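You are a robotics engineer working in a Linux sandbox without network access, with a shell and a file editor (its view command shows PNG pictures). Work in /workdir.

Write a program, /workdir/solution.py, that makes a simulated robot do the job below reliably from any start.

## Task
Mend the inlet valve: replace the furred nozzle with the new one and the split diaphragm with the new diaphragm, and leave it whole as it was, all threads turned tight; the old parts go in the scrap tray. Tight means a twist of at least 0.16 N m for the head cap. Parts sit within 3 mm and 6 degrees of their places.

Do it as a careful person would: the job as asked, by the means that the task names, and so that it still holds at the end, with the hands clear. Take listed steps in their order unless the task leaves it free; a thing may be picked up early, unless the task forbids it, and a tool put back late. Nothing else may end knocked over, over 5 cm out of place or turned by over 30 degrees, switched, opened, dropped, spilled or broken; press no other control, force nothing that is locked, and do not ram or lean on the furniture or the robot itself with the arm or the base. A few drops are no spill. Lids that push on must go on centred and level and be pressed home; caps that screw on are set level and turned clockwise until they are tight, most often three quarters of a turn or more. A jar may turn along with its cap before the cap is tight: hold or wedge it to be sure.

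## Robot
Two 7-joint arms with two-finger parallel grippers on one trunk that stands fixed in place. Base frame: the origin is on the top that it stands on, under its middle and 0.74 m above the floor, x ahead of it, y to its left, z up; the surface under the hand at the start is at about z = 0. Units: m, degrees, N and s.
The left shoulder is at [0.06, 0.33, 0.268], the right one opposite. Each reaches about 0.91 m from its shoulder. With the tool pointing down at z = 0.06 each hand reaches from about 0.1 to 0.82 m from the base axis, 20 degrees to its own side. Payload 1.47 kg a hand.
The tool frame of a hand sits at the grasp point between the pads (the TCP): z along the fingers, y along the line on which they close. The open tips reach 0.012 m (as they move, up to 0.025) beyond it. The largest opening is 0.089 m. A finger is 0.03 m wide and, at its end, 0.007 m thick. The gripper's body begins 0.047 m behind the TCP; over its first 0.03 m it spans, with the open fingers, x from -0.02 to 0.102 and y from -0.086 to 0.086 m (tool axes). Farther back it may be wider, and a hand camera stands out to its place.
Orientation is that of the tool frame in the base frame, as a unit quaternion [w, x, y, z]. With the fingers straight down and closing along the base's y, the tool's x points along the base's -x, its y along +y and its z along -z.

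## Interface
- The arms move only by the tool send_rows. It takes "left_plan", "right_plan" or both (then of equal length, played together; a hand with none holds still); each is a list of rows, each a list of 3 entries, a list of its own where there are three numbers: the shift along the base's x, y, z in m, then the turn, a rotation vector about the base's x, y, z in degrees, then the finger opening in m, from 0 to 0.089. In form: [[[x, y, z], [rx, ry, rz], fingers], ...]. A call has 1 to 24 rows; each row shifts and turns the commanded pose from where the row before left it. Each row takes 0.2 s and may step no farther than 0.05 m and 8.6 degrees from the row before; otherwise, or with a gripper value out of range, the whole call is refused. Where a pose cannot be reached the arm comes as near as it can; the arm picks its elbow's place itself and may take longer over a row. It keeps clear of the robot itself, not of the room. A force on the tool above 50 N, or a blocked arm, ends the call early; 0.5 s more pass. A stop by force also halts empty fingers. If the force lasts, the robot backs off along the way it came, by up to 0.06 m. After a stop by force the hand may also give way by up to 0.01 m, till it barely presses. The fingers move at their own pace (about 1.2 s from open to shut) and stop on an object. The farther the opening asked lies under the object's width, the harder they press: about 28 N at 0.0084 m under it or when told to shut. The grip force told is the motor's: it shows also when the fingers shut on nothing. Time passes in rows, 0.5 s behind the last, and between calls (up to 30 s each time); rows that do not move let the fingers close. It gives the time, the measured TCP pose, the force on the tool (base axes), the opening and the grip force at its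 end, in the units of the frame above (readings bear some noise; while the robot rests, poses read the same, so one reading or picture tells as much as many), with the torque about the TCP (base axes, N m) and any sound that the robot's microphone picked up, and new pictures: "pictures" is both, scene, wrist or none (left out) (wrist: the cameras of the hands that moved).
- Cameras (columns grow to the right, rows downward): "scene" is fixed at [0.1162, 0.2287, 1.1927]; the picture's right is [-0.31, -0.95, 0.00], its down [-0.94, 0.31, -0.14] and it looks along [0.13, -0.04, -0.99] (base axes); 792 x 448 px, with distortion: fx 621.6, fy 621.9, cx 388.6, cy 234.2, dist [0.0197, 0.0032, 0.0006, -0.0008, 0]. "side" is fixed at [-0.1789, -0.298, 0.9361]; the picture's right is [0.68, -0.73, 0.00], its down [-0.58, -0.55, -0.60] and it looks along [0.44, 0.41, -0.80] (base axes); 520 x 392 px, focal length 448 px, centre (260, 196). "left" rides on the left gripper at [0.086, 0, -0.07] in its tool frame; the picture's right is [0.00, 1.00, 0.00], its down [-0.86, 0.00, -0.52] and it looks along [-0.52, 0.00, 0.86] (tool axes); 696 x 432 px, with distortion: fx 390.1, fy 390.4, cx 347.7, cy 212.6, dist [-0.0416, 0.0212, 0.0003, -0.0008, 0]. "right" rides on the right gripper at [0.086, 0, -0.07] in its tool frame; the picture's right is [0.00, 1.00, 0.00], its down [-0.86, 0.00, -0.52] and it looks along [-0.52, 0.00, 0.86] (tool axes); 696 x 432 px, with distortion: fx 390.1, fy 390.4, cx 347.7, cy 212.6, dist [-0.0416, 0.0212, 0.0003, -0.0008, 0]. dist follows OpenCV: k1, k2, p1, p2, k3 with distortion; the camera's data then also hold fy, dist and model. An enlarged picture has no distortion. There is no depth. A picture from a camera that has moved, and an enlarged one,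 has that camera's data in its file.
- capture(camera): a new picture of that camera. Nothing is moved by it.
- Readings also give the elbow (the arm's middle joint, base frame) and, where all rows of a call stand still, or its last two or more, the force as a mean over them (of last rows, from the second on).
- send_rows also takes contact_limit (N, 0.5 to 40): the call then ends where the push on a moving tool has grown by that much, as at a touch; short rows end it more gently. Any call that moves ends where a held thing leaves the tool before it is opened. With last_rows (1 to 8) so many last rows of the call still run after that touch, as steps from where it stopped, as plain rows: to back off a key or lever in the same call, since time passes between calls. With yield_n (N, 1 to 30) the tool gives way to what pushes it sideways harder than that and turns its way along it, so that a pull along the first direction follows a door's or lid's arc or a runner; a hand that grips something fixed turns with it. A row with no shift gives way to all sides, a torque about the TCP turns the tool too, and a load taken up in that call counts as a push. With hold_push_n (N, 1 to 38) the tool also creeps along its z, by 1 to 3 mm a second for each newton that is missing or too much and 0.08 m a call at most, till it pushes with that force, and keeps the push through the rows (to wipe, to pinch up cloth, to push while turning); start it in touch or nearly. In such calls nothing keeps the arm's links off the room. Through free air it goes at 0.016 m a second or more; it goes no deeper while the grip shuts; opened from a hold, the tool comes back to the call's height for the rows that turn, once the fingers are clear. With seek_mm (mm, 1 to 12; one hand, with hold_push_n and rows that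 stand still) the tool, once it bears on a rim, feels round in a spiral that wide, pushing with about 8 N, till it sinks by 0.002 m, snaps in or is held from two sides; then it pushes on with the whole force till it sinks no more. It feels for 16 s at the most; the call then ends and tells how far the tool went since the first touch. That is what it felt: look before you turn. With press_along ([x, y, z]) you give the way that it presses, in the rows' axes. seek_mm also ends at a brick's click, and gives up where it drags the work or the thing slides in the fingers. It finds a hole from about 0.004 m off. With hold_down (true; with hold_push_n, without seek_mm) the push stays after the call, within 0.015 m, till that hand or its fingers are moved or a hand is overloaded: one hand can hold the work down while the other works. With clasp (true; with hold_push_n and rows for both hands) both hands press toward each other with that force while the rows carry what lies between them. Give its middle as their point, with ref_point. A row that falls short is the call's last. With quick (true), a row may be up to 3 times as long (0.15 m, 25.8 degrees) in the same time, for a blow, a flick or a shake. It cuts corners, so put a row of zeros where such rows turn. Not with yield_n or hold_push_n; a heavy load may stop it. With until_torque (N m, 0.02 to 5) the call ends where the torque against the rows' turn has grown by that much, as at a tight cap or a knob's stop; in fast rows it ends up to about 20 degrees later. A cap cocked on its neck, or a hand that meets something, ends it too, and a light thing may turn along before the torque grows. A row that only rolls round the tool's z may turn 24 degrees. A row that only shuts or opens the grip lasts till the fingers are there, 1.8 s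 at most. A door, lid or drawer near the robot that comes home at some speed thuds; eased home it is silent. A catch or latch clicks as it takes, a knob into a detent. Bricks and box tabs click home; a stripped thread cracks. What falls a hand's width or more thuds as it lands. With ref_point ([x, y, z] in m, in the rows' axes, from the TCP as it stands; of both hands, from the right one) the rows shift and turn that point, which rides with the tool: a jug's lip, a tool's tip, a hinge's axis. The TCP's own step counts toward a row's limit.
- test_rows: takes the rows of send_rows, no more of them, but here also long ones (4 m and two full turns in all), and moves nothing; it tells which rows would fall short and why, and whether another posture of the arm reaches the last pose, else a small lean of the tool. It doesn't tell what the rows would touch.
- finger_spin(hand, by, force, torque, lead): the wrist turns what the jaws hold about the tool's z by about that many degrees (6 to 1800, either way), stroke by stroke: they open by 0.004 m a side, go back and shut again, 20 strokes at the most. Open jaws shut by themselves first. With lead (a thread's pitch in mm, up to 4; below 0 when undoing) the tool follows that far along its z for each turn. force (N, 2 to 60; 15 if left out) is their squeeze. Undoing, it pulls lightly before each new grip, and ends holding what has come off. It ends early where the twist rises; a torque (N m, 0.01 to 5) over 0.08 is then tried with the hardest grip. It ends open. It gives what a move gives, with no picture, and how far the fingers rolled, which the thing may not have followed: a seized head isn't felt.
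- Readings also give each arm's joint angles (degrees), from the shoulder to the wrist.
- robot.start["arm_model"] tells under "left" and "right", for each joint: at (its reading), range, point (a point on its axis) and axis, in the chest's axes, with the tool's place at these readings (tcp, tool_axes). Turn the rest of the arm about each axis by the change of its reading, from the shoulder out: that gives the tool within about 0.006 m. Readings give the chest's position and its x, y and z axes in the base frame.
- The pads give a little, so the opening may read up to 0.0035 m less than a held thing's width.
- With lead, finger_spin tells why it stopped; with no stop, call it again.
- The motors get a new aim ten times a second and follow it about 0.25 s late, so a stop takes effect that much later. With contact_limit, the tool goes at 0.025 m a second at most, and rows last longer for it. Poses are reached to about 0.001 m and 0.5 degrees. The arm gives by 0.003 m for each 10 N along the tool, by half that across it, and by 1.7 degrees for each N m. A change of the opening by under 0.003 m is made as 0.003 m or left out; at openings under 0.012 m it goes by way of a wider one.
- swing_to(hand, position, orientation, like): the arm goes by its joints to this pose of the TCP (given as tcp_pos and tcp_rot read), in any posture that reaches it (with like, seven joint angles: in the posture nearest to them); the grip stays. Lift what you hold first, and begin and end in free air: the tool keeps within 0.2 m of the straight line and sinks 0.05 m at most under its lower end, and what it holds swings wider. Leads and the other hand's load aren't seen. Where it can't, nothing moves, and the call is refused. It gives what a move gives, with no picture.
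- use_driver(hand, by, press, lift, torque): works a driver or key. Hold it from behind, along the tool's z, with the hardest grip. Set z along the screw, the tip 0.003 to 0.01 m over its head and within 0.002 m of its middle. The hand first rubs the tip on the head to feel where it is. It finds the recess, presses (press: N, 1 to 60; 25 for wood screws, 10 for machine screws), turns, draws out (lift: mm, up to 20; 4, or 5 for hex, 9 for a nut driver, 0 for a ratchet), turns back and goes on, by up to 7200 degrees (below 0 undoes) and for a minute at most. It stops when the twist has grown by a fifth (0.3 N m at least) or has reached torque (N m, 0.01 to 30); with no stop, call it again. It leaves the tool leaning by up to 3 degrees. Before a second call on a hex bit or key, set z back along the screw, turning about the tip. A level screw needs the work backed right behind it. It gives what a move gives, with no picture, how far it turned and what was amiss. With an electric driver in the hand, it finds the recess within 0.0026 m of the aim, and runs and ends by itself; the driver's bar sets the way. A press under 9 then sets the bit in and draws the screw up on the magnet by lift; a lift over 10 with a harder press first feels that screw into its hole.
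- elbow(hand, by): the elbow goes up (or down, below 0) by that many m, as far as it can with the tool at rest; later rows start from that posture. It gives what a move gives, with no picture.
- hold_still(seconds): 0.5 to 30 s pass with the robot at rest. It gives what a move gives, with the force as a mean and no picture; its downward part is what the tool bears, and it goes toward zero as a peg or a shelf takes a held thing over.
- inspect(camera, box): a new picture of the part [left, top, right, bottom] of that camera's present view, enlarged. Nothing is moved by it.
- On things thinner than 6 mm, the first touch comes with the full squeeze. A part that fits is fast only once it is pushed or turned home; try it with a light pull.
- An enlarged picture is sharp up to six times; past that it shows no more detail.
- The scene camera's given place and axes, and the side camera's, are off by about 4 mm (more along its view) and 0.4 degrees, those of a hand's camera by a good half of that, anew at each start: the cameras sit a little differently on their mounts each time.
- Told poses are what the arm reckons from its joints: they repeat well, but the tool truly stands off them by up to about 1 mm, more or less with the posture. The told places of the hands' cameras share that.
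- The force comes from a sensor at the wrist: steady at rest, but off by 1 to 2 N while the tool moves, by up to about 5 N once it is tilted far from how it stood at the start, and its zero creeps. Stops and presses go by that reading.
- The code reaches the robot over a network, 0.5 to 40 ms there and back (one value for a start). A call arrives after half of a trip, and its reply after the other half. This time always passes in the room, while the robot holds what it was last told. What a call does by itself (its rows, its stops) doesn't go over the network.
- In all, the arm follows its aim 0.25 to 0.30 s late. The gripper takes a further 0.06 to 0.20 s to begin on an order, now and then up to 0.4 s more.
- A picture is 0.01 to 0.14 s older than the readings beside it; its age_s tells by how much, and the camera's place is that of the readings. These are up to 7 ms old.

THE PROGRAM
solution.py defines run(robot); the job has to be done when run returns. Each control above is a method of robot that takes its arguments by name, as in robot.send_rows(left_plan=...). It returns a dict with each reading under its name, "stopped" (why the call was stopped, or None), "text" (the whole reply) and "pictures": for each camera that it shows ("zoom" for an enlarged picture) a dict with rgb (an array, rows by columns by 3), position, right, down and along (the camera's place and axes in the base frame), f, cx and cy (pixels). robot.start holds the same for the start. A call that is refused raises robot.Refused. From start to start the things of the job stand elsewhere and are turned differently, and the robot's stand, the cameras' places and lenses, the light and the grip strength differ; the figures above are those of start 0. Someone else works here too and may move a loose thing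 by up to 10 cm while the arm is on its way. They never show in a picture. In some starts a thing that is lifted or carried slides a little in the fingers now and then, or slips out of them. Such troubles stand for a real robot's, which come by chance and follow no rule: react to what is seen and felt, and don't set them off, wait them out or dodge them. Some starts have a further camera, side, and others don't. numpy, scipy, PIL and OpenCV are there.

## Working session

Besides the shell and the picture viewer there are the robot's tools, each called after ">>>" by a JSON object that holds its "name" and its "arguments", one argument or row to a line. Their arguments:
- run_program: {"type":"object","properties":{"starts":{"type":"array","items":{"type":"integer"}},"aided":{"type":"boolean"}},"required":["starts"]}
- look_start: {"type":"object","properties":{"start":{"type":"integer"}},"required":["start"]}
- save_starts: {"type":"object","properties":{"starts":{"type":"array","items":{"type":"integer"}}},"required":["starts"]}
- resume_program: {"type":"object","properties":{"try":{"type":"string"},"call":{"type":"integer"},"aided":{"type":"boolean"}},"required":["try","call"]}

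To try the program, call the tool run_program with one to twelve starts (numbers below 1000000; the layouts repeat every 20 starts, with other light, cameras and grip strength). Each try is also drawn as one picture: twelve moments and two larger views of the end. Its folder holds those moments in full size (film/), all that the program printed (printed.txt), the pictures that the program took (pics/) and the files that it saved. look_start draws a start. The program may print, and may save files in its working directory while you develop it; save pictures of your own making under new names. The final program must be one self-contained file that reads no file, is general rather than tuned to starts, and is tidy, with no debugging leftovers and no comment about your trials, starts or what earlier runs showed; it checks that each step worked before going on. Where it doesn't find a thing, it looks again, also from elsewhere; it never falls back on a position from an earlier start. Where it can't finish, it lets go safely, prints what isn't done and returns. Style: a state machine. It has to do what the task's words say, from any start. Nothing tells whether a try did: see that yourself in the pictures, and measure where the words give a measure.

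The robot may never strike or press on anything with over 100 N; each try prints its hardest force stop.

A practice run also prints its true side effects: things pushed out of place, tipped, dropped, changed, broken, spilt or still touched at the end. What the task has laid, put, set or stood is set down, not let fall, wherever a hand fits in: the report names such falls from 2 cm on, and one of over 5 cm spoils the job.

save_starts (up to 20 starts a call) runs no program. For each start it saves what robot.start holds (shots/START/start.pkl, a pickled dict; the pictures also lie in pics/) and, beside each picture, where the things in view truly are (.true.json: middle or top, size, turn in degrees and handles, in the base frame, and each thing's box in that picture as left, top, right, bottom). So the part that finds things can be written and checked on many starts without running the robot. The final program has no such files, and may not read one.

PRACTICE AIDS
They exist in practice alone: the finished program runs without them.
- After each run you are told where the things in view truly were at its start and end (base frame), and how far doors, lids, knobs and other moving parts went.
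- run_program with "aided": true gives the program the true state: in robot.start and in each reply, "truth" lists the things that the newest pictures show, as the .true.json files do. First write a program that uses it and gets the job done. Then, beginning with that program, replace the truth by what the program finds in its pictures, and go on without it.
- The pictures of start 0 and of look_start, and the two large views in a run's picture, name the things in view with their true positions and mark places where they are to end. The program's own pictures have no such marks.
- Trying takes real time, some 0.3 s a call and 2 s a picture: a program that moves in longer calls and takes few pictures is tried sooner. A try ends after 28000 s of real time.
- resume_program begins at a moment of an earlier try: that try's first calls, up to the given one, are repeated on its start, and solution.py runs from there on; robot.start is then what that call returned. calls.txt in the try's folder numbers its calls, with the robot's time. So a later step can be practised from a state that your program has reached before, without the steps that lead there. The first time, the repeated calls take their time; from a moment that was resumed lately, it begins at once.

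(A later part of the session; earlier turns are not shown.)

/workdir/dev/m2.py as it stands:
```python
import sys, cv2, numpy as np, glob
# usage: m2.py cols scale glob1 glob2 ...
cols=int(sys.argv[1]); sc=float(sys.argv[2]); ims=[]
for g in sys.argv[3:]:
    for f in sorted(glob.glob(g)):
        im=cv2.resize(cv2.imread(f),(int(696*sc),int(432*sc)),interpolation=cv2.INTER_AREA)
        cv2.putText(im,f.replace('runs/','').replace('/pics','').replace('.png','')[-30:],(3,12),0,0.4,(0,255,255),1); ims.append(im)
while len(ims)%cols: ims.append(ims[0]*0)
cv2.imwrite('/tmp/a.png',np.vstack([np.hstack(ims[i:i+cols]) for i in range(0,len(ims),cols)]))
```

```bash
cd /workdir; cat src/p4*.py
```

```text
# ----------------------------------------------------------------------------------------------- arms

WIDE_OPEN, LOOKING = 0.089, 0.06


class Arm:
    """The kinematics of one arm, with the elbow up.

    Its polar coordinates are the azimuth, radius and height of the TCP about the shoulder, the spin of the
    tool, which is 0 with the camera outwards, and two numbers for the tool's lean.
    """

    def __init__(self, start, side, tool):
        model = start["arm_model"][side]
        chest = np.array(start["chest axes"]).T
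        self.points = np.array(model["point"]) @ chest.T + start["chest position"]
        self.axes = unit(np.array(model["axis"]) @ chest.T)
        self.at, self.limits, self.tool = np.array(model["at"]), np.array(model["range"]), tool
        self.base, self.hand_length = self.points[0, :2], -apply(inverse(tool), self.points[5])[2]
        self.inward = -np.sign(self.base[1])
        self.refused = []     # poses that it was found not to reach

    def polar(self, poses):
        offset, x, z = poses[..., :2, 3] - self.base, poses[..., :3, 0], poses[..., :3, 2]
        levelled = x[..., :2] + z[..., :2] * x[..., 2:] / np.maximum(1 - z[..., 2:], 1e-6)
        azimuth, spin, towards = (np.degrees(np.arctan2(v[..., 1], v[..., 0])) for v in (offset, levelled, z))
        lean, towards = np.degrees(np.arccos(np.clip(-z[..., 2], -1, 1))), np.radians(towards - azimuth)
        return np.stack([azimuth, np.linalg.norm(offset, axis=-1), poses[..., 2, 3], wrapped(spin - azimuth),
                         lean * np.sin(towards), -lean * np.cos(towards)], -1)

    def pose(self, azimuth, radius, height, spin=0.0, *lean):
        return (shift(*self.base, height) @ turn(Z, azimuth) @ shift(radius) @ turn([*(lean or (0, 0)), 0])
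                @ turn(Z, spin) @ turn(X, 180))

    def drawn_in(self, pose, radius):
        """The pose, brought towards the shoulder as far as it lies beyond the radius."""
        offset = pose[:2, 3] - self.base
        return shift(*offset * (min(radius / length(offset), 1) - 1)) @ pose

    def sweep(self, start, end, step):
        """Poses after start, up to end, along a line in polar coordinates."""
        a, b = self.polar(start), self.polar(end)
        count = 1
        while True:
            poses = [self.pose(*(a + (b - a) * k / count)) for k in range(count + 1)]
            excess = max(max(apart(p, q) / step, length(turn_between(p, q)) / 8) for p, q in zip(poses, poses[1:]))
            if excess <= 1 and np.abs(b - a).max() < 30 * count:
                return poses[1:]
            count = max(int(count * excess), count) + 1

    def awkwardness(self, poses, spun=True):
        """A first guess at how badly each of the poses suits the arm, with or without regard to their spin."""
        azimuth, radius, _, spin, *lean = self.polar(poses).T
        lean, spin = np.hypot(*lean), np.abs(spin) * spun
        stretch = np.linalg.norm(poses[..., :3, 3] - self.hand_length * poses[..., :3, 2] - self.points[0], axis=-1).T
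        other_arm = np.linalg.norm(poses[..., :2, 3] - self.base * (1, -1), axis=-1).T
        refusals = sum(np.linalg.norm(poses[..., :3, 3] - bad[:3, 3], axis=-1).T < 0.1 for bad in self.refused)
        cost = ((lean / 40) ** 2 + spin / 900 + np.maximum(spin - 115, 0) / 40
                + np.maximum(azimuth * self.inward - 60, 0) / 15 + 25 * np.maximum(0.34 - other_arm, 0)
                + 15 * np.maximum(0.29 - stretch, 0) + 6 * np.maximum(stretch - 0.52, 0) + 0.4 * refusals)
        beyond = (lean > 66) | (spin > 152) | (radius < 0.13) | (other_arm < 0.18) | (stretch < 0.235) | (stretch > 0.7)
        return np.where(beyond, np.inf, cost)

    def chain(self, joints):
        """The tool's pose, and a point and the axis of each joint."""
        pose, points, axes = np.eye(4), [], []
        for point, axis, change in zip(self.points, self.axes, joints - self.at):
            points.append(apply(pose, point))
            axes.append(pose[:3, :3] @ axis)
            pose = pose @ shift(*point) @ turn(axis, change) @ shift(*-point)
        return pose @ self.tool, np.array(points), np.array(axes)

    def solve(self, pose):
        """Joint angles well within their limits that give the pose, or None."""
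        if any(apart(pose, bad) < 0.025 and length(turn_between(pose, bad)) < 20 for bad in self.refused):
            return None
        azimuth, _, _, spin, _, _ = self.polar(pose)
        joints = np.array([azimuth * self.inward, 0, 0, 90, 0, 90, -spin * self.inward])
        for _ in range(40):
            tool, points, axes = self.chain(joints)
            error = np.concatenate([pose[:3, 3] - tool[:3, 3], 0.3 * np.radians(turn_between(tool, pose))])
            if length(error) < 0.5 * MM:
                within = (joints > self.limits[:, 0] + 7) & (joints < self.limits[:, 1] - 7)
                return joints if within.all() else None
            slope = np.hstack([np.cross(axes, tool[:3, 3] - points), 0.3 * axes]).T
            slope[:, 2] = 0
            step = np.degrees(slope.T @ np.linalg.solve(slope @ slope.T + 1e-4 * np.eye(6), error))
            joints = joints + step * min(1.0, 25 / np.abs(step).max())
        return None

    def wrist(self, joints):
        """Points along the middle of the forearm's outer half and of the wrist."""
        points = self.chain(joints)[1]
        return np.vstack([np.linspace(points[3], points[5], 9)[4:], (points[5] + points[6]) / 2])


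class Hand:
    """One arm's gripper, force sensor and camera. aim is the commanded pose, and pose the measured one."""

    def __init__(self, robot, side):
        self.robot, self.side = robot, side
        self.note(robot.start)
        self.arm = Arm(robot.start, side, self.pose)
        self.aim, self.opening = self.pose, WIDE_OPEN
        self.lens = robot.start["pictures"][side]
        self.mount = inverse(self.pose) @ View(self.lens).pose
        self.tint = (0.0, 0.0)
        self.load = self.hold = None      # the part in the fingers, and its pose in the tool's frame
        self.home = self.arm.pose(-55 * self.arm.inward, 0.42, 0.42)
        self.home_joints = self.arm.solve(self.home).tolist()

    @property
    def idle(self):
        return apart(self.aim, self.home) < 0.01

    def note(self, reply):
        w, x, y, z = reply[self.side + "_tcp_rot"]
        self.pose = shift(*reply[self.side + "_tcp_pos"])
        self.pose[:3, :3] = Rotation.from_quat([x, y, z, w]).as_matrix()
        self.width = reply[self.side + "_grip_width"]
        self.force, self.torque = np.array(reply[self.side + "_ft_force"]), np.array(reply[self.side + "_torque"])
        self.settled = False

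    def settle(self):
        if not self.settled:
            self.note(self.robot.hold_still(seconds=0.5))
            self.settled = True

    def rows(self, path):
        """Rows through the poses, and the aim that they leave after the robot's rounding."""
        rows, aim = [], self.aim
        for pose in path:
            step, spin = np.round(pose[:3, 3] - aim[:3, 3], 4), np.round(turn_between(aim, pose), 1)
            rows.append([step.tolist(), spin.tolist(), round(float(self.opening), 4)])
            aim = stepped(aim, step, spin)
        return {self.side + "_plan": rows}, aim

    def can_follow(self, path, onward):
        picks = np.linspace(len(path) - 1, 0, min(len(path), 20)).round().astype(int)[::-1]
        reply = self.robot.test_rows(**self.rows([*(path[k] for k in picks), *onward])[0])
        return not any("would fall short" in key for key in reply)

    def follow(self, path, **limits):
        """Goes through the poses, one a row. Tells whether something stopped it."""
        for first in range(0, len(path), 24):
            plan, self.aim = self.rows(path[first:first + 24])
            reply = self.robot.send_rows(**plan, **limits)
            self.note(reply)
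            if reply["stopped"]:
                self.aim = self.pose
            self.check_load()
            if reply["stopped"]:
                return True
        return False

    def go(self, path, **limits):
        """Follows a path through free air."""
        if self.follow(path, **limits):
            raise Trouble(f"the {self.side} hand met something on its way")
        for _ in range(3):
            if apart(self.pose, path[-1]) < 1.5 * MM and length(turn_between(self.pose, path[-1])) < 1.0:
                return
            if self.settled:
                self.aim = self.pose
                self.follow(line(self.aim, path[-1], 0.01), contact_limit=10)
            self.settle()
        if apart(self.pose, path[-1]) > 4 * MM or length(turn_between(self.pose, path[-1])) > 2.5:
            self.aim = self.pose
            raise Trouble(f"the {self.side} hand fell short of its goal")

    def go_straight(self, goal, step=0.02, **limits):
        self.go(line(self.aim, goal, step), **limits)

    def feel(self, goal, force, step=MM):
        """Creeps towards the goal. Tells whether it touched something on the way."""
        return self.follow(line(self.aim, goal, step), contact_limit=force)

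    def seek(self, direction):
        """Presses in a direction and feels round until the held part sinks into its seat."""
        plan, _ = self.rows([self.aim])
        self.note(self.robot.send_rows(**plan, hold_push_n=8, seek_mm=4, press_along=np.round(direction, 3).tolist()))
        self.aim = self.pose
        self.check_load()

    def swing_home(self):
        """Takes the home pose by the joints, so that the posture is known too."""
        x, y, z, w = Rotation.from_matrix(self.home[:3, :3]).as_quat().tolist()
        self.note(self.robot.swing_to(hand=self.side, position=self.home[:3, 3].tolist(), orientation=[w, x, y, z],
                                      like=self.home_joints))
        self.aim = self.home if apart(self.pose, self.home) < 3 * MM else self.pose

    def set_fingers(self, opening):
        self.opening = opening
        self.follow([self.aim])

    def open(self, opening):
        self.load = self.hold = None
        self.set_fingers(opening)

    def close_on(self, part):
        self.set_fingers(part.grip.squeeze)
        if abs(self.width - part.grip.held) > 3.2 * MM:
            self.open(part.grip.opening)
            part.measured = part.fitted
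            raise Trouble(f"the fingers did not close on the {part.name}")

    def check_load(self):
        if self.load and self.width < self.load.grip.held - 4 * MM:
            part, part.pose, part.measured = self.load, self.pose @ self.hold, False
            self.load = self.hold = None
            raise Trouble(f"the {part.name} slipped out of the fingers")

    def look(self, point=None, radius=None, past_load=True):
        """A view from the hand's camera, enlarged round the point if one is given."""
        self.settle()
        camera, screen = self.pose @ self.mount, [(fingers(round(self.width, 4)), self.pose)]
        if self.load and past_load:
            screen.append((self.load.shape, self.pose @ self.hold))
        if point is not None:
            whole = View(self.lens, camera)
            half = np.clip(radius * whole.scale(point), 42, None) * whole.size / whole.size[1]
            if half[1] < 0.4 * whole.size[1]:
                middle = np.clip(whole.project(point), half, whole.size - half - 1)
                box = np.concatenate([middle - half, middle + half]).round().astype(int).tolist()
                zoom = self.robot.inspect(camera=self.side, box=box)["pictures"]["zoom"]
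                return View(zoom, camera, screen, self.tint)
        return View(self.robot.capture(camera=self.side)["pictures"][self.side], camera, screen, self.tint)

    def calibrate(self, views):
        """Corrects the camera's mount by where the fingers show, and learns the table's tint."""
        seen = [View({**self.lens, "rgb": view.rgb}, self.mount) for view in views]
        fit = Fit(fingers(round(self.width, 4)), np.eye(4), seen, (10, 10, 10, 0.3, 0.3, 0.3))
        if fit.support < 0.55:
            raise Trouble(f"the {self.side} camera does not show its fingers")
        correction = inverse(self.mount) @ inverse(fit.pose) @ self.mount
        self.mount = self.mount @ correction
        self.tint = np.median(np.vstack([view.tones[view.unscreened] for view in views]), 0)[:2]
        return [View({**self.lens, "rgb": view.rgb}, view.pose @ correction, view.screen, self.tint) for view in views]
```

```bash
cd /workdir; P=runs/029_start114/pics; python3 dev/m2.py 2 0.92 $P/531_zoom.png $P/532_right.png $P/536_right.png $P/541_right.png; sed -n 470,497p runs/029_start114/calls.txt; cat $P/532_right.json; cat $P/536_right.json; cat $P/541_right.json
```

```text
470 796.2 s hold_still
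471 797.4 s send_rows
472 798.6 s send_rows
473 799.0 s test_rows
474 804.4 s send_rows
475 805.4 s hold_still
476 805.5 s capture
477 806.5 s send_rows
478 809.0 s send_rows
479 810.4 s send_rows
480 811.6 s send_rows
481 811.8 s test_rows
482 817.2 s send_rows
483 819.4 s send_rows
484 820.4 s hold_still
485 820.4 s inspect
486 820.6 s capture
487 823.9 s send_rows
488 826.2 s send_rows
489 827.3 s hold_still
490 827.3 s capture
491 830.4 s send_rows
492 831.6 s send_rows
493 833.4 s send_rows
494 834.4 s hold_still
495 834.4 s capture
496 834.8 s test_rows
497 837.1 s send_rows
{"position": [0.2503, -0.0085, 0.278], "right": [1.0, 0.0104, 0.0008], "down": [0.0084, -0.8546, 0.5191], "along": [0.0061, -0.519, -0.8547], "f": 390.1, "cx": 347.7, "cy": 212.6, "fy": 390.4, "dist": [-0.0416, 0.0212, 0.0003, -0.0008, 0], "model": "radial", "age_s": 0.041}{"position": [0.2813, -0.0367, 0.2393], "right": [1.0, 0.0103, 0.0012], "down": [0.0082, -0.8583, 0.5129], "along": [0.0063, -0.5129, -0.8584], "f": 390.1, "cx": 347.7, "cy": 212.6, "fy": 390.4, "dist": [-0.0416, 0.0212, 0.0003, -0.0008, 0], "model": "radial", "age_s": 0.029}{"position": [0.2815, -0.0426, 0.2838], "right": [0.9999, 0.0148, 0.0054], "down": [0.0106, -0.8857, 0.464], "along": [0.0117, -0.4639, -0.8858], "f": 390.1, "cx": 347.7, "cy": 212.6, "fy": 390.4, "dist": [-0.0416, 0.0212, 0.0003, -0.0008, 0], "model": "radial", "age_s": 0.044}
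```

View /tmp/a.png

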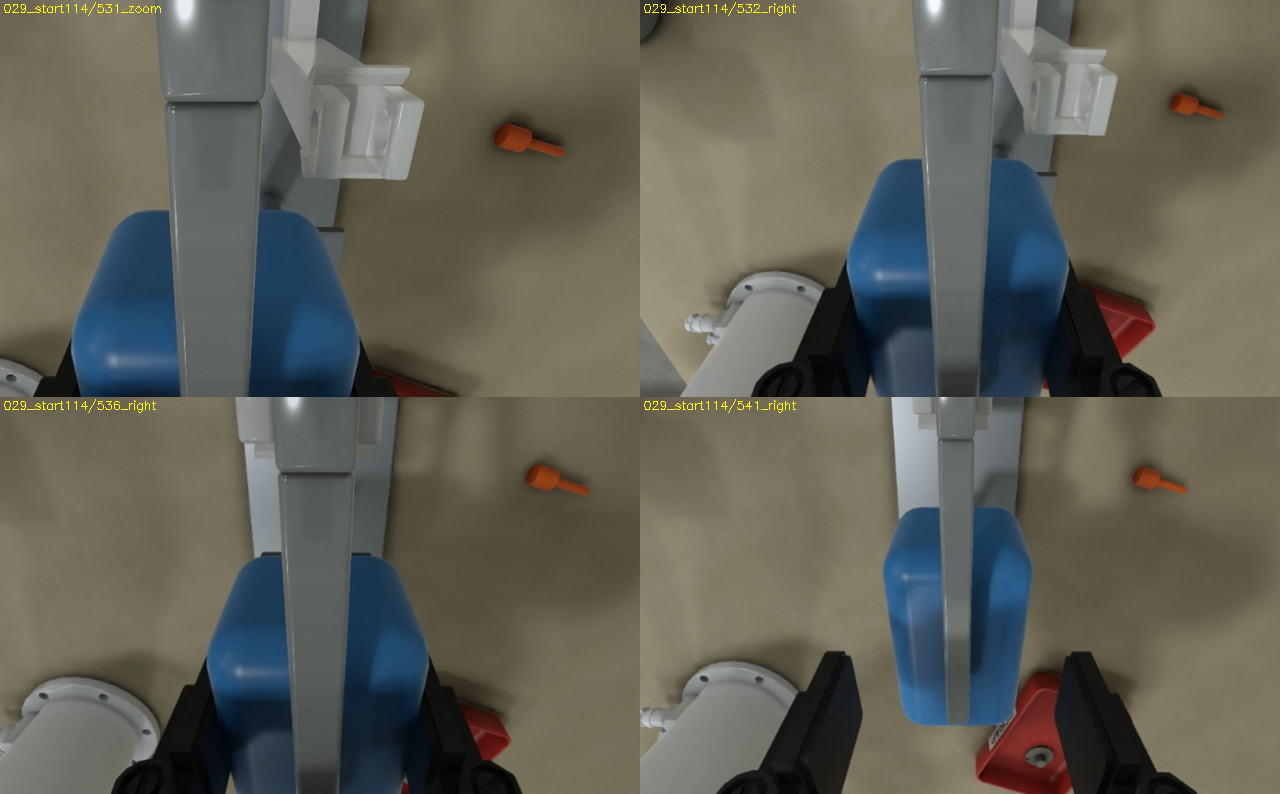

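```bash
cd /workdir; cat dev/tail.py | head -120; ls runs | sed 's/_start.*//' | uniq -c | tr '\n' ' '
```

```text
# ======== development logging (not part of the final program)
import time as _time, traceback as _tb, functools as _ft, pickle as _pk
_log = open('log.txt', 'w', buffering=1)
_print = print
np.set_printoptions(precision=1, suppress=True, linewidth=200)
_S = dict(t=0.0, truth={}, depth=0, job=None, t0=_time.process_time(), n=0, tt={})
def L(*a): _print(f"{_S['t']:6.1f} c{_S['n']:<4d}{_time.process_time()-_S['t0']:4.0f}s", '  ' * _S['depth'], *a, file=_log)
def print(*a): L('PRINT', *a); _print(f"[{_S['t']:.0f}]", *a)
class _Spy:
    def __init__(s, r): s._r = r; s.start = r.start; s.Refused = r.Refused; s._see(r.start)
    def _see(s, rep):
        _S['t'] = rep.get('time_s', _S['t'])
        _S['text'] = rep.get('text', '')
        t = rep.get('truth')
        if t:
            for x in (t['things'] if isinstance(t, dict) else t):
                if 'centre' in x: _S['truth'][x['name']] = x; _S['tt'][x['name']] = _S['n']
        if rep.get('stopped') and not any(x in rep['stopped'] for x in ('as much as', 'it sank and', 'torque grew')): L('STOP', rep['stopped'])
        for k in rep:
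            if 'fall short' in k: L('SHORT', k, rep[k], {q: v for q, v in rep.items() if q not in (k, 'text', 'pictures', 'stopped', 'truth')})
        snd = [k for k in rep if 'sound' in k or 'heard' in k]
        for k in snd: L('SOUND', k, rep[k])
    def __getattr__(s, name):
        f = getattr(s._r, name)
        def g(**k):
            _S['n'] += 1
            rep = f(**k); s._see(rep); return rep
        return g
def _err(part, pose):
    t = _S['truth'].get(part.name)
    if t is None or pose is None: return 'no truth'
    m = apply(pose, part.shape.middle)
    stale = '' if _S['n'] - _S['tt'][part.name] < 1 else f" (old {_S['n'] - _S['tt'][part.name]})"
    return f"err {(m - t['centre']) * 1000} tilt {angle(pose[:3, 2], Z):.0f}/{t.get('tilt')} yaw {heading(pose[:3, 0]):.1f}|{heading(pose[:3, 2]):.0f}/{t['yaw']}{stale}"
def _wrap(cls, name, post=None, pre=None):
    f = getattr(cls, name)
    @_ft.wraps(f)
    def g(*a, **k):
        if pre: pre(*a, **k)
        _S['depth'] += 1
        try: r = f(*a, **k)
        finally: _S['depth'] -= 1
        if post: post(r, *a, **k)
        return r
    setattr(cls, name, g)
_fits = []
_enc = {}
def _sh(shape):
    if id(shape) not in _enc: _enc[id(shape)] = (shape, [(type(x).__name__, x.__dict__) for x in shape.solids])
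    return _enc[id(shape)][1]
def _pfit(r, s, shape, pose, views, slack, *a, **k):
    _S['fit'] = s; s.k = len(_fits)
    _fits.append(dict(n=_S['n'], t=_S['t'], shape=_sh(shape), start=pose, pose=s.pose, slack=slack, axes=s.axes, support=s.support, scene=[(_sh(x), q) for x, q in s.scene], truth=dict(_S['truth']),
        views=[dict(key=int(v.rgb.sum()), pose=v.pose, tint=v.tint, screen=[(_sh(x), q) for x, q in v.screen]) for v in views]))
_wrap(Fit, '__init__', _pfit)
def _F(): f = _S['fit']; return f"#{f.k} sup {f.support:.2f} share {f.share:.2f} merit {getattr(f, 'merit', -1):.2f} moved {f.offset * f.slack}"
def _plook(v, h, *a, **k): v.t = _S['t']
_wrap(Hand, 'look', _plook)
def _pol(h, pose): return f"{h.side} p={pose[:3, 3] * 1000} az,spin,lean={h.arm.polar(pose)[[0, 3, 4, 5]].round()}"
def _verr():
    b = _S['job'].bench; t = _S.get('V')
    return f"valve err {(b.valve.pose[:2, 3] - t) * 1000} yaw {heading(b.valve.pose[:3, 0]):.2f}" if t is not None else ''
def _ploc(r, b, th, views):
    if th is b.valve and 'head cap' in _S['truth']: _S['V'] = np.round(np.array(_S['truth']['head cap']['centre'][:2]) / 0.005) * 0.005
    L('locate', th.name, r, None if th.pose is None else th.pose[:2, 3] * 1000, _verr() if th is b.valve and r else '')
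_wrap(Bench, 'locate', _ploc)
_wrap(Hand, 'calibrate', lambda r, h, v: L('calibrate', h.side, _F(), h.tint * 100))
_wrap(Bench, 'measure', lambda r, *a: _S.setdefault('M', []).append(r))
_wrap(Bench, 'examine', lambda r, b, p, pt: L('examined', p.name, r, f'#{_S["k0"]}..', ' '.join(f"{angle(x.pose[:3, 2], Z):.0f}:{x.merit:.2f}" for x in _S.pop('M', [])), f"[{len(_fits) - _S['k0']} fits, best {max([x.get('merit', 0) for x in _fits[_S['k0']:]], default=0):.2f}]", _err(p, p.pose)), lambda b, p, pt: (L('examine', p.name, pt * 1000), _S.__setitem__('k0', len(_fits))))
_wrap(Hand, 'can_follow', lambda r, h, p, *a: r or L('cannot', _pol(h, p[-1])))
_wrap(Planner, 'shove', lambda r, pl, p, e: L('shove', r[0] and (_pol(pl.hand, r[0][0]), (r[0][1] - r[0][0])[:2, 3] * 1000, round(r[0][2] * 1000)), round(r[1], 1)))
_wrap(Fitter, 'bring', lambda r, f, p, c: L('place', _pol(r[0], r[1] @ inverse(r[0].hold)), f'tilt {angle(r[1][:3, 2], Z):.0f}'))
_wrap(Fitter, 'choose', lambda r, f, p, s, g: L('choose' if len(s.poses) < 25 else 'stage', p.name, r and _pol(r.hand, r.tool) + f" hold {apply(inverse(r.tool) @ r.start, p.shape.middle) * 1000} pitch {angle(r.tool[:3, 2], -r.start[:3, 2]):.0f} w{r.grip.width * 1000:.0f} cost {r.cost:.1f}"))
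_wrap(Fitter, 'sight_seat', lambda r, f, h, p: L('sight_seat', p.name, _F(), _verr()))
_wrap(Fitter, 'sight_loose', lambda r, f, h, p: L('sight_loose', p.name, _F(), _err(p, p.pose)))
_wrap(Fitter, 'sight_load', lambda r, f, h: L('sight_load', h.load.name, _F(), _err(h.load, h.pose @ h.hold), '' if h.hold is _S['hold'] else '| CHANGED from ' + _err(h.load, h.pose @ _S['hold'])), lambda f, h: _S.__setitem__('hold', h.hold))
def _pcs(r, b, p, v):
    k = len(_fits) - 1; ask = ''
    if tuple(_fits[k]['slack']) == (4, 4, 0, 8, 8, 0): ask = f"askew {angle(_fits[k]['pose'][:3, 2], Z):.1f}"; k -= 1
    f, h = _fits[k - 1], _fits[k]
    L('seated', p.name, p.fitted, 'SUSPECT' if p.suspect else '', ask, f"#{k - 1} sup {f['support']:.2f} merit {_S['merit']:.2f} host {h['support']:.2f}/{_S['fit'].share:.2f}", 'off', (f['pose'] - h['pose'] @ p.seat.pose)[:2, 3] * 1000, (f['pose'] - f['start'])[:2, 3] * 1000, _err(p, f['pose']))
_wrap(Bench, 'check_seat', _pcs)
_wrap(Bench, 'sighting', lambda r, *a, **k: (_S.__setitem__('merit', r.merit), _fits[-1].update(merit=r.merit, name=a[1].name, colour=a[1].colour)))
def _pse(h):
    if not h.settled and _S.get('state') is State.TIGHTEN: _S['want'] = True
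_wrap(Hand, 'settle', lambda r, h: _S.pop('want', 0) and _S.setdefault('T', []).append((round(_S['job'].fitter.turns_in(_S['job'].bench.cap), 2), int(h.width > 0.055), float(h.torque[2]))), _pse)
_wrap(Fitter, 'tighten', lambda r, f, c: L('torques', ' '.join(f"{a}{'o' if b else ':'}{c * 100:.0f}" for a, b, c in _S.pop('T'))))
_wrap(Hand, 'close_on', lambda r, h, p: p.name == 'head cap' and _S.get('quiet') or L('closed', p.name, f'w={h.width * 1000:.1f} F={h.force}'))
_wrap(Hand, 'feel', lambda r, h, g, *a: L('feel', r, 'left', (h.pose[:3, 3] - g[:3, 3]) * 1000, 'F', h.force, _pol(h, h.pose)))
def _ptw(r, f, h, g, a, b, *x, **k): _S['quiet'] = True; r and L('twist', round(a), round(b), r, f'T={h.torque[2]:.3f} F={h.force} turns={f.turns_in(f.bench.cap):.2f}')
_wrap(Fitter, 'twist', _ptw)
_wrap(Hand, 'seek', lambda r, h, d: L('seek', h.pose[:3, 3] * 1000, 'F', h.force, _S['text'][-260:].replace('\n', ' ') if _VERBOSE else ''))
def _snap(job, key):
    b = job.bench
    d = dict(start=_S['start'], n=_S['n'], V=_S.get('V'), bare=b.bare, extent=b.extent, thread=job.fitter.thread.name,
             things=[{k: v for k, v in t.__dict__.items() if k in ('pose', 'fitted', 'measured', 'suspect')} for t in b.things],
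             hands=[{**{k: v for k, v in h.__dict__.items() if k in ('aim', 'opening', 'mount', 'tint', 'hold')}, 'load': h.load and h.load.name} for h in b.hands])
    _snaps[_S['n']] = _snaps[key] = d
def _compat(b, d):
    b.extent = np.percentile(PLAN[b.bare], (0.02, 99.98), axis=0)
    if len(d['things']) == 12: d['things'].insert(4, dict(pose=shift(b.extent[1, 0])))
_snaps = {}
def run(robot):
    spy = _Spy(robot)
    if _RESUME:
        d = _pk.load(open(f'/workdir/runs/{_RESUME[0]}/snaps.pkl', 'rb'))[_RESUME[1]]
        spy.start = d['start']; _S['V'] = d['V']; _S['n'] = d['n']
    _S['start'] = {k: v for k, v in spy.start.items() if k != 'pictures'}
    _S['start']['pictures'] = {k: spy.start['pictures'][k] for k in ('left', 'right')}
    job = _S['job'] = Job(spy)
    if _RESUME:
        b = job.bench; b.bare = d['bare']; _compat(b, d); rep = spy.hold_still(seconds=0.5); job.surveyed = True; job.fitter.thread = Thread[d['thread']]
        for t, x in zip(b.things + b.hands, d['things'] + d['hands']): t.__dict__.update(x)
        for h in b.hands: h.note(rep); h.load = next((p for p in b.parts if p.name == h.load), None)
    for st, act in list(job.actions.items()):
        def g(th, st=st, act=act):
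            L('==', st.name, th.name); _S['quiet'] = False; _S['state'] = st; _snap(job, f'{st.name} {th.name}')
            if _STOP and _STOP(st, th): raise KeyboardInterrupt
      1 002       1 003       1 004       1 005       1 006       1 007       1 008       1 009       8 010      10 011      10 012       1 013       2 014       2 015       2 016       2 017      12 018      12 019      12 020       1 021      12 022      12 023      12 024      12 025       1 026       1 027      12 028      12 029 
```

```bash
cd /workdir; cat src/p5*.py
```

```text
# ------------------------------------------------------------------------------------------- planning

HOVER = 50 * MM
STROKE = 45.0
SHOVES = (50 * MM, 85 * MM)
TOUCHING = 1.4 * MM


class Places(NamedTuple):
    """Poses that a part may have, what each costs, the direction in which it comes and goes, and how far the
    tool may lean there."""
    poses: np.ndarray
    costs: object = 0.0
    way: np.ndarray = Z
    lean: float = 90.0


class Pick(NamedTuple):
    """A way to pick a part up."""
    hand: Hand
    grip: Grip
    start: np.ndarray     # the part's pose
    tool: np.ndarray      # the tool's pose
    cost: float


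def cheapest(guesses, extra, patience, bound=np.inf):
    """The index and cost of the best choice, where extra(index) is added to a guess but is slow to work out."""
    best, least, since = None, bound, 0
    for index in np.argsort(guesses):
        if guesses[index] >= least - 0.05 or since > patience:
            break
        cost, since = guesses[index] + extra(index), since + (best is not None)
        if cost < least:
            best, least, since = index, cost, 0
    return best, (np.inf if best is None else least)


def fouls(grip, pose):
    """Whether the hand, at a pose in a part's frame, comes too near what it has to avoid of that part."""
    local = inverse(grip.avoid.frame) @ pose
    return any(grip.avoid.distance(apply(local, points)).min() < gap
               for points, gap in ((finger_points(grip), MM), (PALM.skin(14 * MM), 7 * MM)))


@lru_cache(maxsize=None)
def grasps(grip):
    """The tool's poses in a part's frame that give the pads enough of it, each with a cost."""
    found = []
    heights = np.linspace(*grip.between, 41)
    aheads, depths = np.arange(-15 * MM, 15.5 * MM, grip.step), np.arange(-3 * MM, 16 * MM, grip.step / 2)
    for flip, pitch, ahead, deep in itertools.product(grip.flips, grip.pitches, aheads, depths):
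        pose = (shift(z=heights.mean()) @ turn(Z, flip) @ turn(Y, 180 + pitch)
                @ shift(ahead, 0, deep - fingertip(grip.width)))
        x, _, z = apply(inverse(pose), np.outer(heights, Z)).T
        inside = np.minimum(15 * MM - np.abs(x), fingertip(grip.width) - MM - z)
        held, pose = (inside > 0).mean() * np.ptp(heights), grip.frame @ pose
        if held < 0.55 * grip.enough or inside.max() < 3 * MM or (grip.avoid and fouls(grip, pose)):
            continue
        found.append((pose, 2 * max(1 - held / grip.enough, 0) + 0.4 * max(1 - inside.max() / (7 * MM), 0)
                      + abs(ahead) / (60 * MM) + abs(deep) / (200 * MM) + flip / 90))
    return np.array([pose for pose, _ in found]), np.array([cost for _, cost in found])


@lru_cache(maxsize=None)
def finger_points(grip):
    """Points on the fingers, both open for a grip and shut."""
    return np.vstack([fingers(round(opening, 4)).skin(4.5 * MM) for opening in (grip.opening, grip.width)])


@lru_cache(maxsize=None)
def tip_points(grip):
    """A few points on the ends of the fingers, both open for a grip and shut."""
    return np.array([(x * MM, side * (opening / 2 + y * MM), fingertip(opening) - z * MM)
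                     for opening, y in ((grip.width, 2), (grip.opening, 7)) for side in (-1, 1)
                     for x, z in ((-16, 20), (-16, 0), (-6, 0), (6, 0), (16, 0), (16, 20))])


def pinches(part):
    """The tool's poses and openings with which the fingers straddle a part, however it lies."""
    patch = apply(part.pose, part.patch.skin(4 * MM))
    for yaw, lean, ahead in itertools.product(range(0, 360, 15), range(-40, 61, 10), (3 * MM, -4 * MM)):
        local = apply(turn(Z, -yaw), patch)
        low, high = local.min(0), local.max(0)
        opening = high[1] - low[1] + 8 * MM
        lowest_corner = (*(low + high)[:2] / 2 + (ahead * np.sign(lean), 0), low[2] + 3 * MM)
        if opening < WIDE_OPEN:
            yield (turn(Z, yaw) @ shift(*lowest_corner) @ turn(Y, -lean) @ turn(X, 180)
                   @ shift(16 * MM * np.sign(lean), 0, -fingertip(opening / 2))), opening


def pushes(part, yaw):
    """The tool's poses and openings with which the shut fingers stand behind a part, to push it that way."""
    points = fingers(0.0).skin(5 * MM)
    tips, itself = points[points[:, 2] > 0], Obstacles([(part.shape, part.pose)])
    local = apply(turn(Z, -yaw) @ part.pose, part.patch.corners)
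    behind = turn(Z, yaw) @ shift(local[:, 0].min() - 18 * MM, local[:, 1].mean())
    for sideways, forwards, spin in itertools.product(range(-50, 51, 25), range(-60, 61, 20), range(0, 360, 90)):
        pose = behind @ turn((sideways, forwards, 0)) @ turn(Z, spin) @ turn(X, 180) @ shift(z=-fingertip(0.0))
        pose = raised(pose, local[:, 2].min() + 3 * MM - apply(pose, tips)[:, 2].min())
        if itself.clearance(apply(pose, points)) > 2 * MM:
            yield pose, 0.0


class Obstacles:
    """The table and the things in a scene."""

    def __init__(self, scene):
        self.solids = [(solid, inverse(pose @ solid.frame)) for shape, pose in scene for solid in shape.solids]
        hulls = [apply(pose, hull) for shape, pose in scene for hull in shape.hulls]
        self.lows, self.highs = np.array([h.min(0) for h in hulls]), np.array([h.max(0) for h in hulls])

    def clearance(self, points, enough=0.025):
        """How far a set of points, or each of several sets, keeps from the table and the scene."""
        room, flat = np.minimum(points[..., 2], enough), points.reshape(-1, 3)
        near = ((self.lows < flat.max(0) + enough) & (self.highs > flat.min(0) - enough)).all(1)
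        for k in np.flatnonzero(near):
            close = ((points > self.lows[k] - enough) & (points < self.highs[k] + enough)).all(-1)
            if close.any():
                solid, back = self.solids[k]
                room[close] = np.minimum(room[close], solid.distance(apply(back, points[close])))
        return room.min(-1)


class Planner(Obstacles):
    """Chooses grips and paths that keep a hand clear of the obstacles."""

    def __init__(self, hand, scene):
        super().__init__(scene)
        self.hand, self.arm = hand, hand.arm
        self.least = -MM if hand.load else TOUCHING     # the least room round a part; less will do once it is held

    def room(self, pose, points):
        """The clearance of the hand at a pose; points are those of its fingers and its load."""
        palm = self.clearance(apply(pose, PALM.skin(14 * MM)), 0.03) - 5 * MM
        return palm if palm < 0 else min(palm, self.clearance(apply(pose, points)))

    def reaches(self, pose):
        joints = self.arm.solve(pose)
        return joints is not None and self.clearance(self.arm.wrist(joints), 0.07) > 0.06

    def crowding(self, pose, grip, way):
        """The cost of having the fingers round a part at this pose, and of getting there and away."""
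        points = finger_points(grip)
        own = self.room(pose, points)
        if own < self.least:
            return np.inf
        around = [backed(pose, d) for d in (8 * MM, 25 * MM, HOVER)] + [shift(*way * d) @ pose for d in (0.02, HOVER)]
        room = min(self.room(other, points) for other in around)
        if room < self.least or not all(self.reaches(other) for other in (pose, around[2], around[4])):
            return np.inf
        return max(9 * MM - room, 0) / (5 * MM) + max(TOUCHING - own, 0) / MM

    def guesses(self, places, grasp, grip):
        """A quick estimate of what each of the places costs, which rules out most of those that leave no room."""
        poses = places.poses @ grasp
        lowest = (poses[:, 2, :3] @ PALM.corners.T).min(1) + poses[:, 2, 3]
        allowed = (lowest > 4 * MM) & (-poses[:, 2, 2] > np.cos(np.radians(places.lean)))
        costs = np.where(allowed, self.arm.awkwardness(poses) + places.costs, np.inf)
        best = np.argsort(costs)[:min(np.isfinite(costs).sum(), 72)]
        result = np.full(len(poses), np.inf)
        if len(best):
            tips = tip_points(grip) @ poses[best, :3, :3].transpose(0, 2, 1) + poses[best, None, :3, 3]
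            result[best] = np.where(self.clearance(tips, 3 * MM) < self.least, np.inf, costs[best])
        return result

    def visit(self, places, grasp, grip):
        """The best of the places for a part that is held with this grasp, and its cost."""
        best, cost = cheapest(self.guesses(places, grasp, grip),
                              lambda k: self.crowding(places.poses[k] @ grasp, grip, places.way), 6)
        return (None if best is None else places.poses[best]), cost

    def pick(self, grip, starts, goals, bound):
        """The best way to pick a part up from one of the starts so that it can be put in one of the goals."""
        poses, costs = grasps(grip)
        guesses = np.full((len(poses), 2), np.inf)
        guesses[:, 0] = [self.guesses(starts, pose, grip).min() for pose in poses]
        for k in np.flatnonzero(costs + guesses[:, 0] < bound):
            guesses[k, 1] = self.guesses(goals, poses[k], grip).min()
        found = {}

        def extra(k):
            found[k], cost = self.visit(starts, poses[k], grip)
            return cost if found[k] is None else cost + self.visit(goals, poses[k], grip)[1] - guesses[k].sum()

        best, cost = cheapest(costs + guesses.sum(1), extra, 20, bound)
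        return None if best is None else Pick(self.hand, grip, found[best], found[best] @ poses[best], cost)

    def twisting_grip(self, cap):
        """The tool's pose on the cap in the middle of a stroke, and the cost."""
        grasp = shift(z=cap.grip.between.mean() + fingertip(cap.grip.width) - 3 * MM) @ turn(Y, 180)
        strokes = np.array([cap.alike(cap.pose) @ turn(Z, by) @ grasp for by in (0, -STROKE, STROKE)])
        best, cost = cheapest(self.arm.awkwardness(strokes).max(1),
                              lambda k: max(self.crowding(other, cap.grip, Z) for other in strokes[:, k]), 24)
        return (None if best is None else strokes[0, best]), cost

    def passes(self, poses, opening):
        """Whether the hand can take each of the poses, with its fingers so far open and half as far."""
        points = np.vstack([fingers(round(width, 3)).skin(5 * MM) for width in {opening, opening / 2}])
        return (np.isfinite(self.arm.awkwardness(np.array(poses))).all()
                and all(self.room(pose, points) > TOUCHING for pose in poses) and all(map(self.reaches, poses)))

    def shove(self, part, extent):
        """The first and last pose and the opening that move a part along the table into the open, and the cost."""
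        def feasible(starts):
            return [(pose, opening, self.arm.awkwardness(pose)) for pose, opening in starts
                    if self.passes([pose, backed(pose, 0.02), backed(pose, HOVER)], opening)]

        def free(stroke):
            on_table = (np.abs((part.middle + stroke)[:2] - extent.mean(0)) < np.ptp(extent, axis=0) / 2 - 0.04).all()
            return on_table and self.clearance(body + np.linspace(0, stroke, 8)[:, None]).min() > least

        body = apply(raised(part.pose, 3 * MM), part.shape.skin(6 * MM))
        anyway, moves, costs, least = feasible(pinches(part)), [], [], min(self.clearance(body) - MM, 0)
        for yaw in range(0, 360, 20):
            strokes = list(filter(free, np.outer(SHOVES, turn(Z, yaw)[:3, 0])))
            starts = anyway + feasible(pushes(part, yaw)) if strokes else []
            for stroke in strokes:
                openness = self.clearance(np.array([[*(part.middle + stroke)[:2], 0.1]]), 0.1)
                moves += [(pose, shift(*stroke) @ pose, opening) for pose, opening, _ in starts]
                costs += [cost + (30 * opening or 3) - 80 * openness for _, opening, cost in starts]

        def extra(k):
            start, end, opening = moves[k]
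            return 0.0 if self.passes([backed(end, HOVER), *line(start, end, 0.02)], opening) else np.inf

        best, cost = cheapest(np.array(costs), extra, 0)
        return (None if best is None else moves[best]), cost

    def outlook(self, point, radius, earlier, hiders):
        """A pose from which the camera sees all round the point, and from another side than the earlier eyes."""
        poses = np.array([shift(*point) @ turn(Z, spin) @ turn(Y, 180 + lean) @ shift(-0.02 + 0.22 * height, 0, -height)
                          for spin in range(0, 360, 20) for lean in (0, -20, 20)
                          for height in np.array([0.11, 0.18, 0.28]) + radius])
        eyes = (poses @ self.hand.mount)[:, :3, 3]
        guesses = self.arm.awkwardness(poses) + 4 * np.linalg.norm(eyes - point, axis=1)
        for eye in earlier:
            parallax = np.degrees(np.arccos(np.clip(unit(eyes - point) @ unit(eye - point), -1, 1)))
            guesses += np.maximum(50 - parallax, 0) / 15
        probes = point + Round.circle(min(radius, 0.02), 0.004, 8)

        def extra(k):
            if self.room(poses[k], self.points()) < 0.02 or not self.reaches(poses[k]):
                return np.inf
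            return 4 * hidden(probes, eyes[k], hiders).mean()

        best, cost = cheapest(guesses, extra, 25)
        return (None if best is None else poses[best]), cost

    def points(self):
        """Points on the fingers as they are, and on what they hold."""
        points = fingers(round(self.hand.width, 3)).skin(7 * MM)
        if self.hand.load:
            points = np.vstack([points, apply(self.hand.hold, self.hand.load.shape.skin(6 * MM))])
        return points

    def doorway(self, pose, points):
        """The pose, or one behind or beside it where that gives the hand a clearer way up."""
        def room(door):
            return min(8 * MM, *(self.room(raised(door, height), points) for height in np.arange(0.03, 0.2, 0.02)))

        if room(pose) > 4 * MM:
            return pose
        needed = min(4 * MM, self.room(pose, points) - MM)
        doors = [*(backed(pose, back) for back in (0, 0.04, 0.08, 0.12)),
                 *(shift(*point) @ pose for point in Round.circle(0.03, 0.015, 8))]
        return max((door for door in doors if all(self.room(on, points) > needed for on in line(pose, door, 0.01))),
                   key=room)

    def sweeps(self, corners, step):
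        """Poses along the legs between the corners."""
        legs = [leg for leg in zip(corners, corners[1:]) if not np.allclose(*leg)] or [corners[-2:]]
        return [pose for leg in legs for pose in self.arm.sweep(*leg, step)]

    def path(self, goal, step=0.03):
        """A path up, across and down to the goal: as low as keeps well clear, with the arm drawn in if need be."""
        def room(*corners):
            return min(self.room(pose, points) for pose in self.sweeps(corners, 0.015))

        start, points = self.hand.aim, self.points()
        needed = min(4 * MM, self.room(start, points) - MM, self.room(goal, points) - MM)
        way_out, way_in = self.doorway(start, points), self.doorway(goal, points)
        best, most = None, 4 * MM
        for radius in (np.inf, 0.4, 0.21):
            for height in np.arange(min(max(start[2, 3], goal[2, 3]), 0.24), 0.51, 0.025):
                first, last = (raised(door, max(height - door[2, 3], 0)) for door in (way_out, way_in))
                if most >= 0.02 or room(last, way_in, goal) < needed or (best and room(start, way_out, first) < needed):
                    break
                across = (first, self.arm.drawn_in(first, radius), self.arm.drawn_in(last, radius), last)
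                if (clear := room(*across)) > most:
                    best, most = (start, way_out, *across, way_in, goal), clear
            if best:
                return self.sweeps(best, step)
        self.arm.refused.append(goal)
        raise Trouble(f"no clear path for the {self.hand.side} hand")
```

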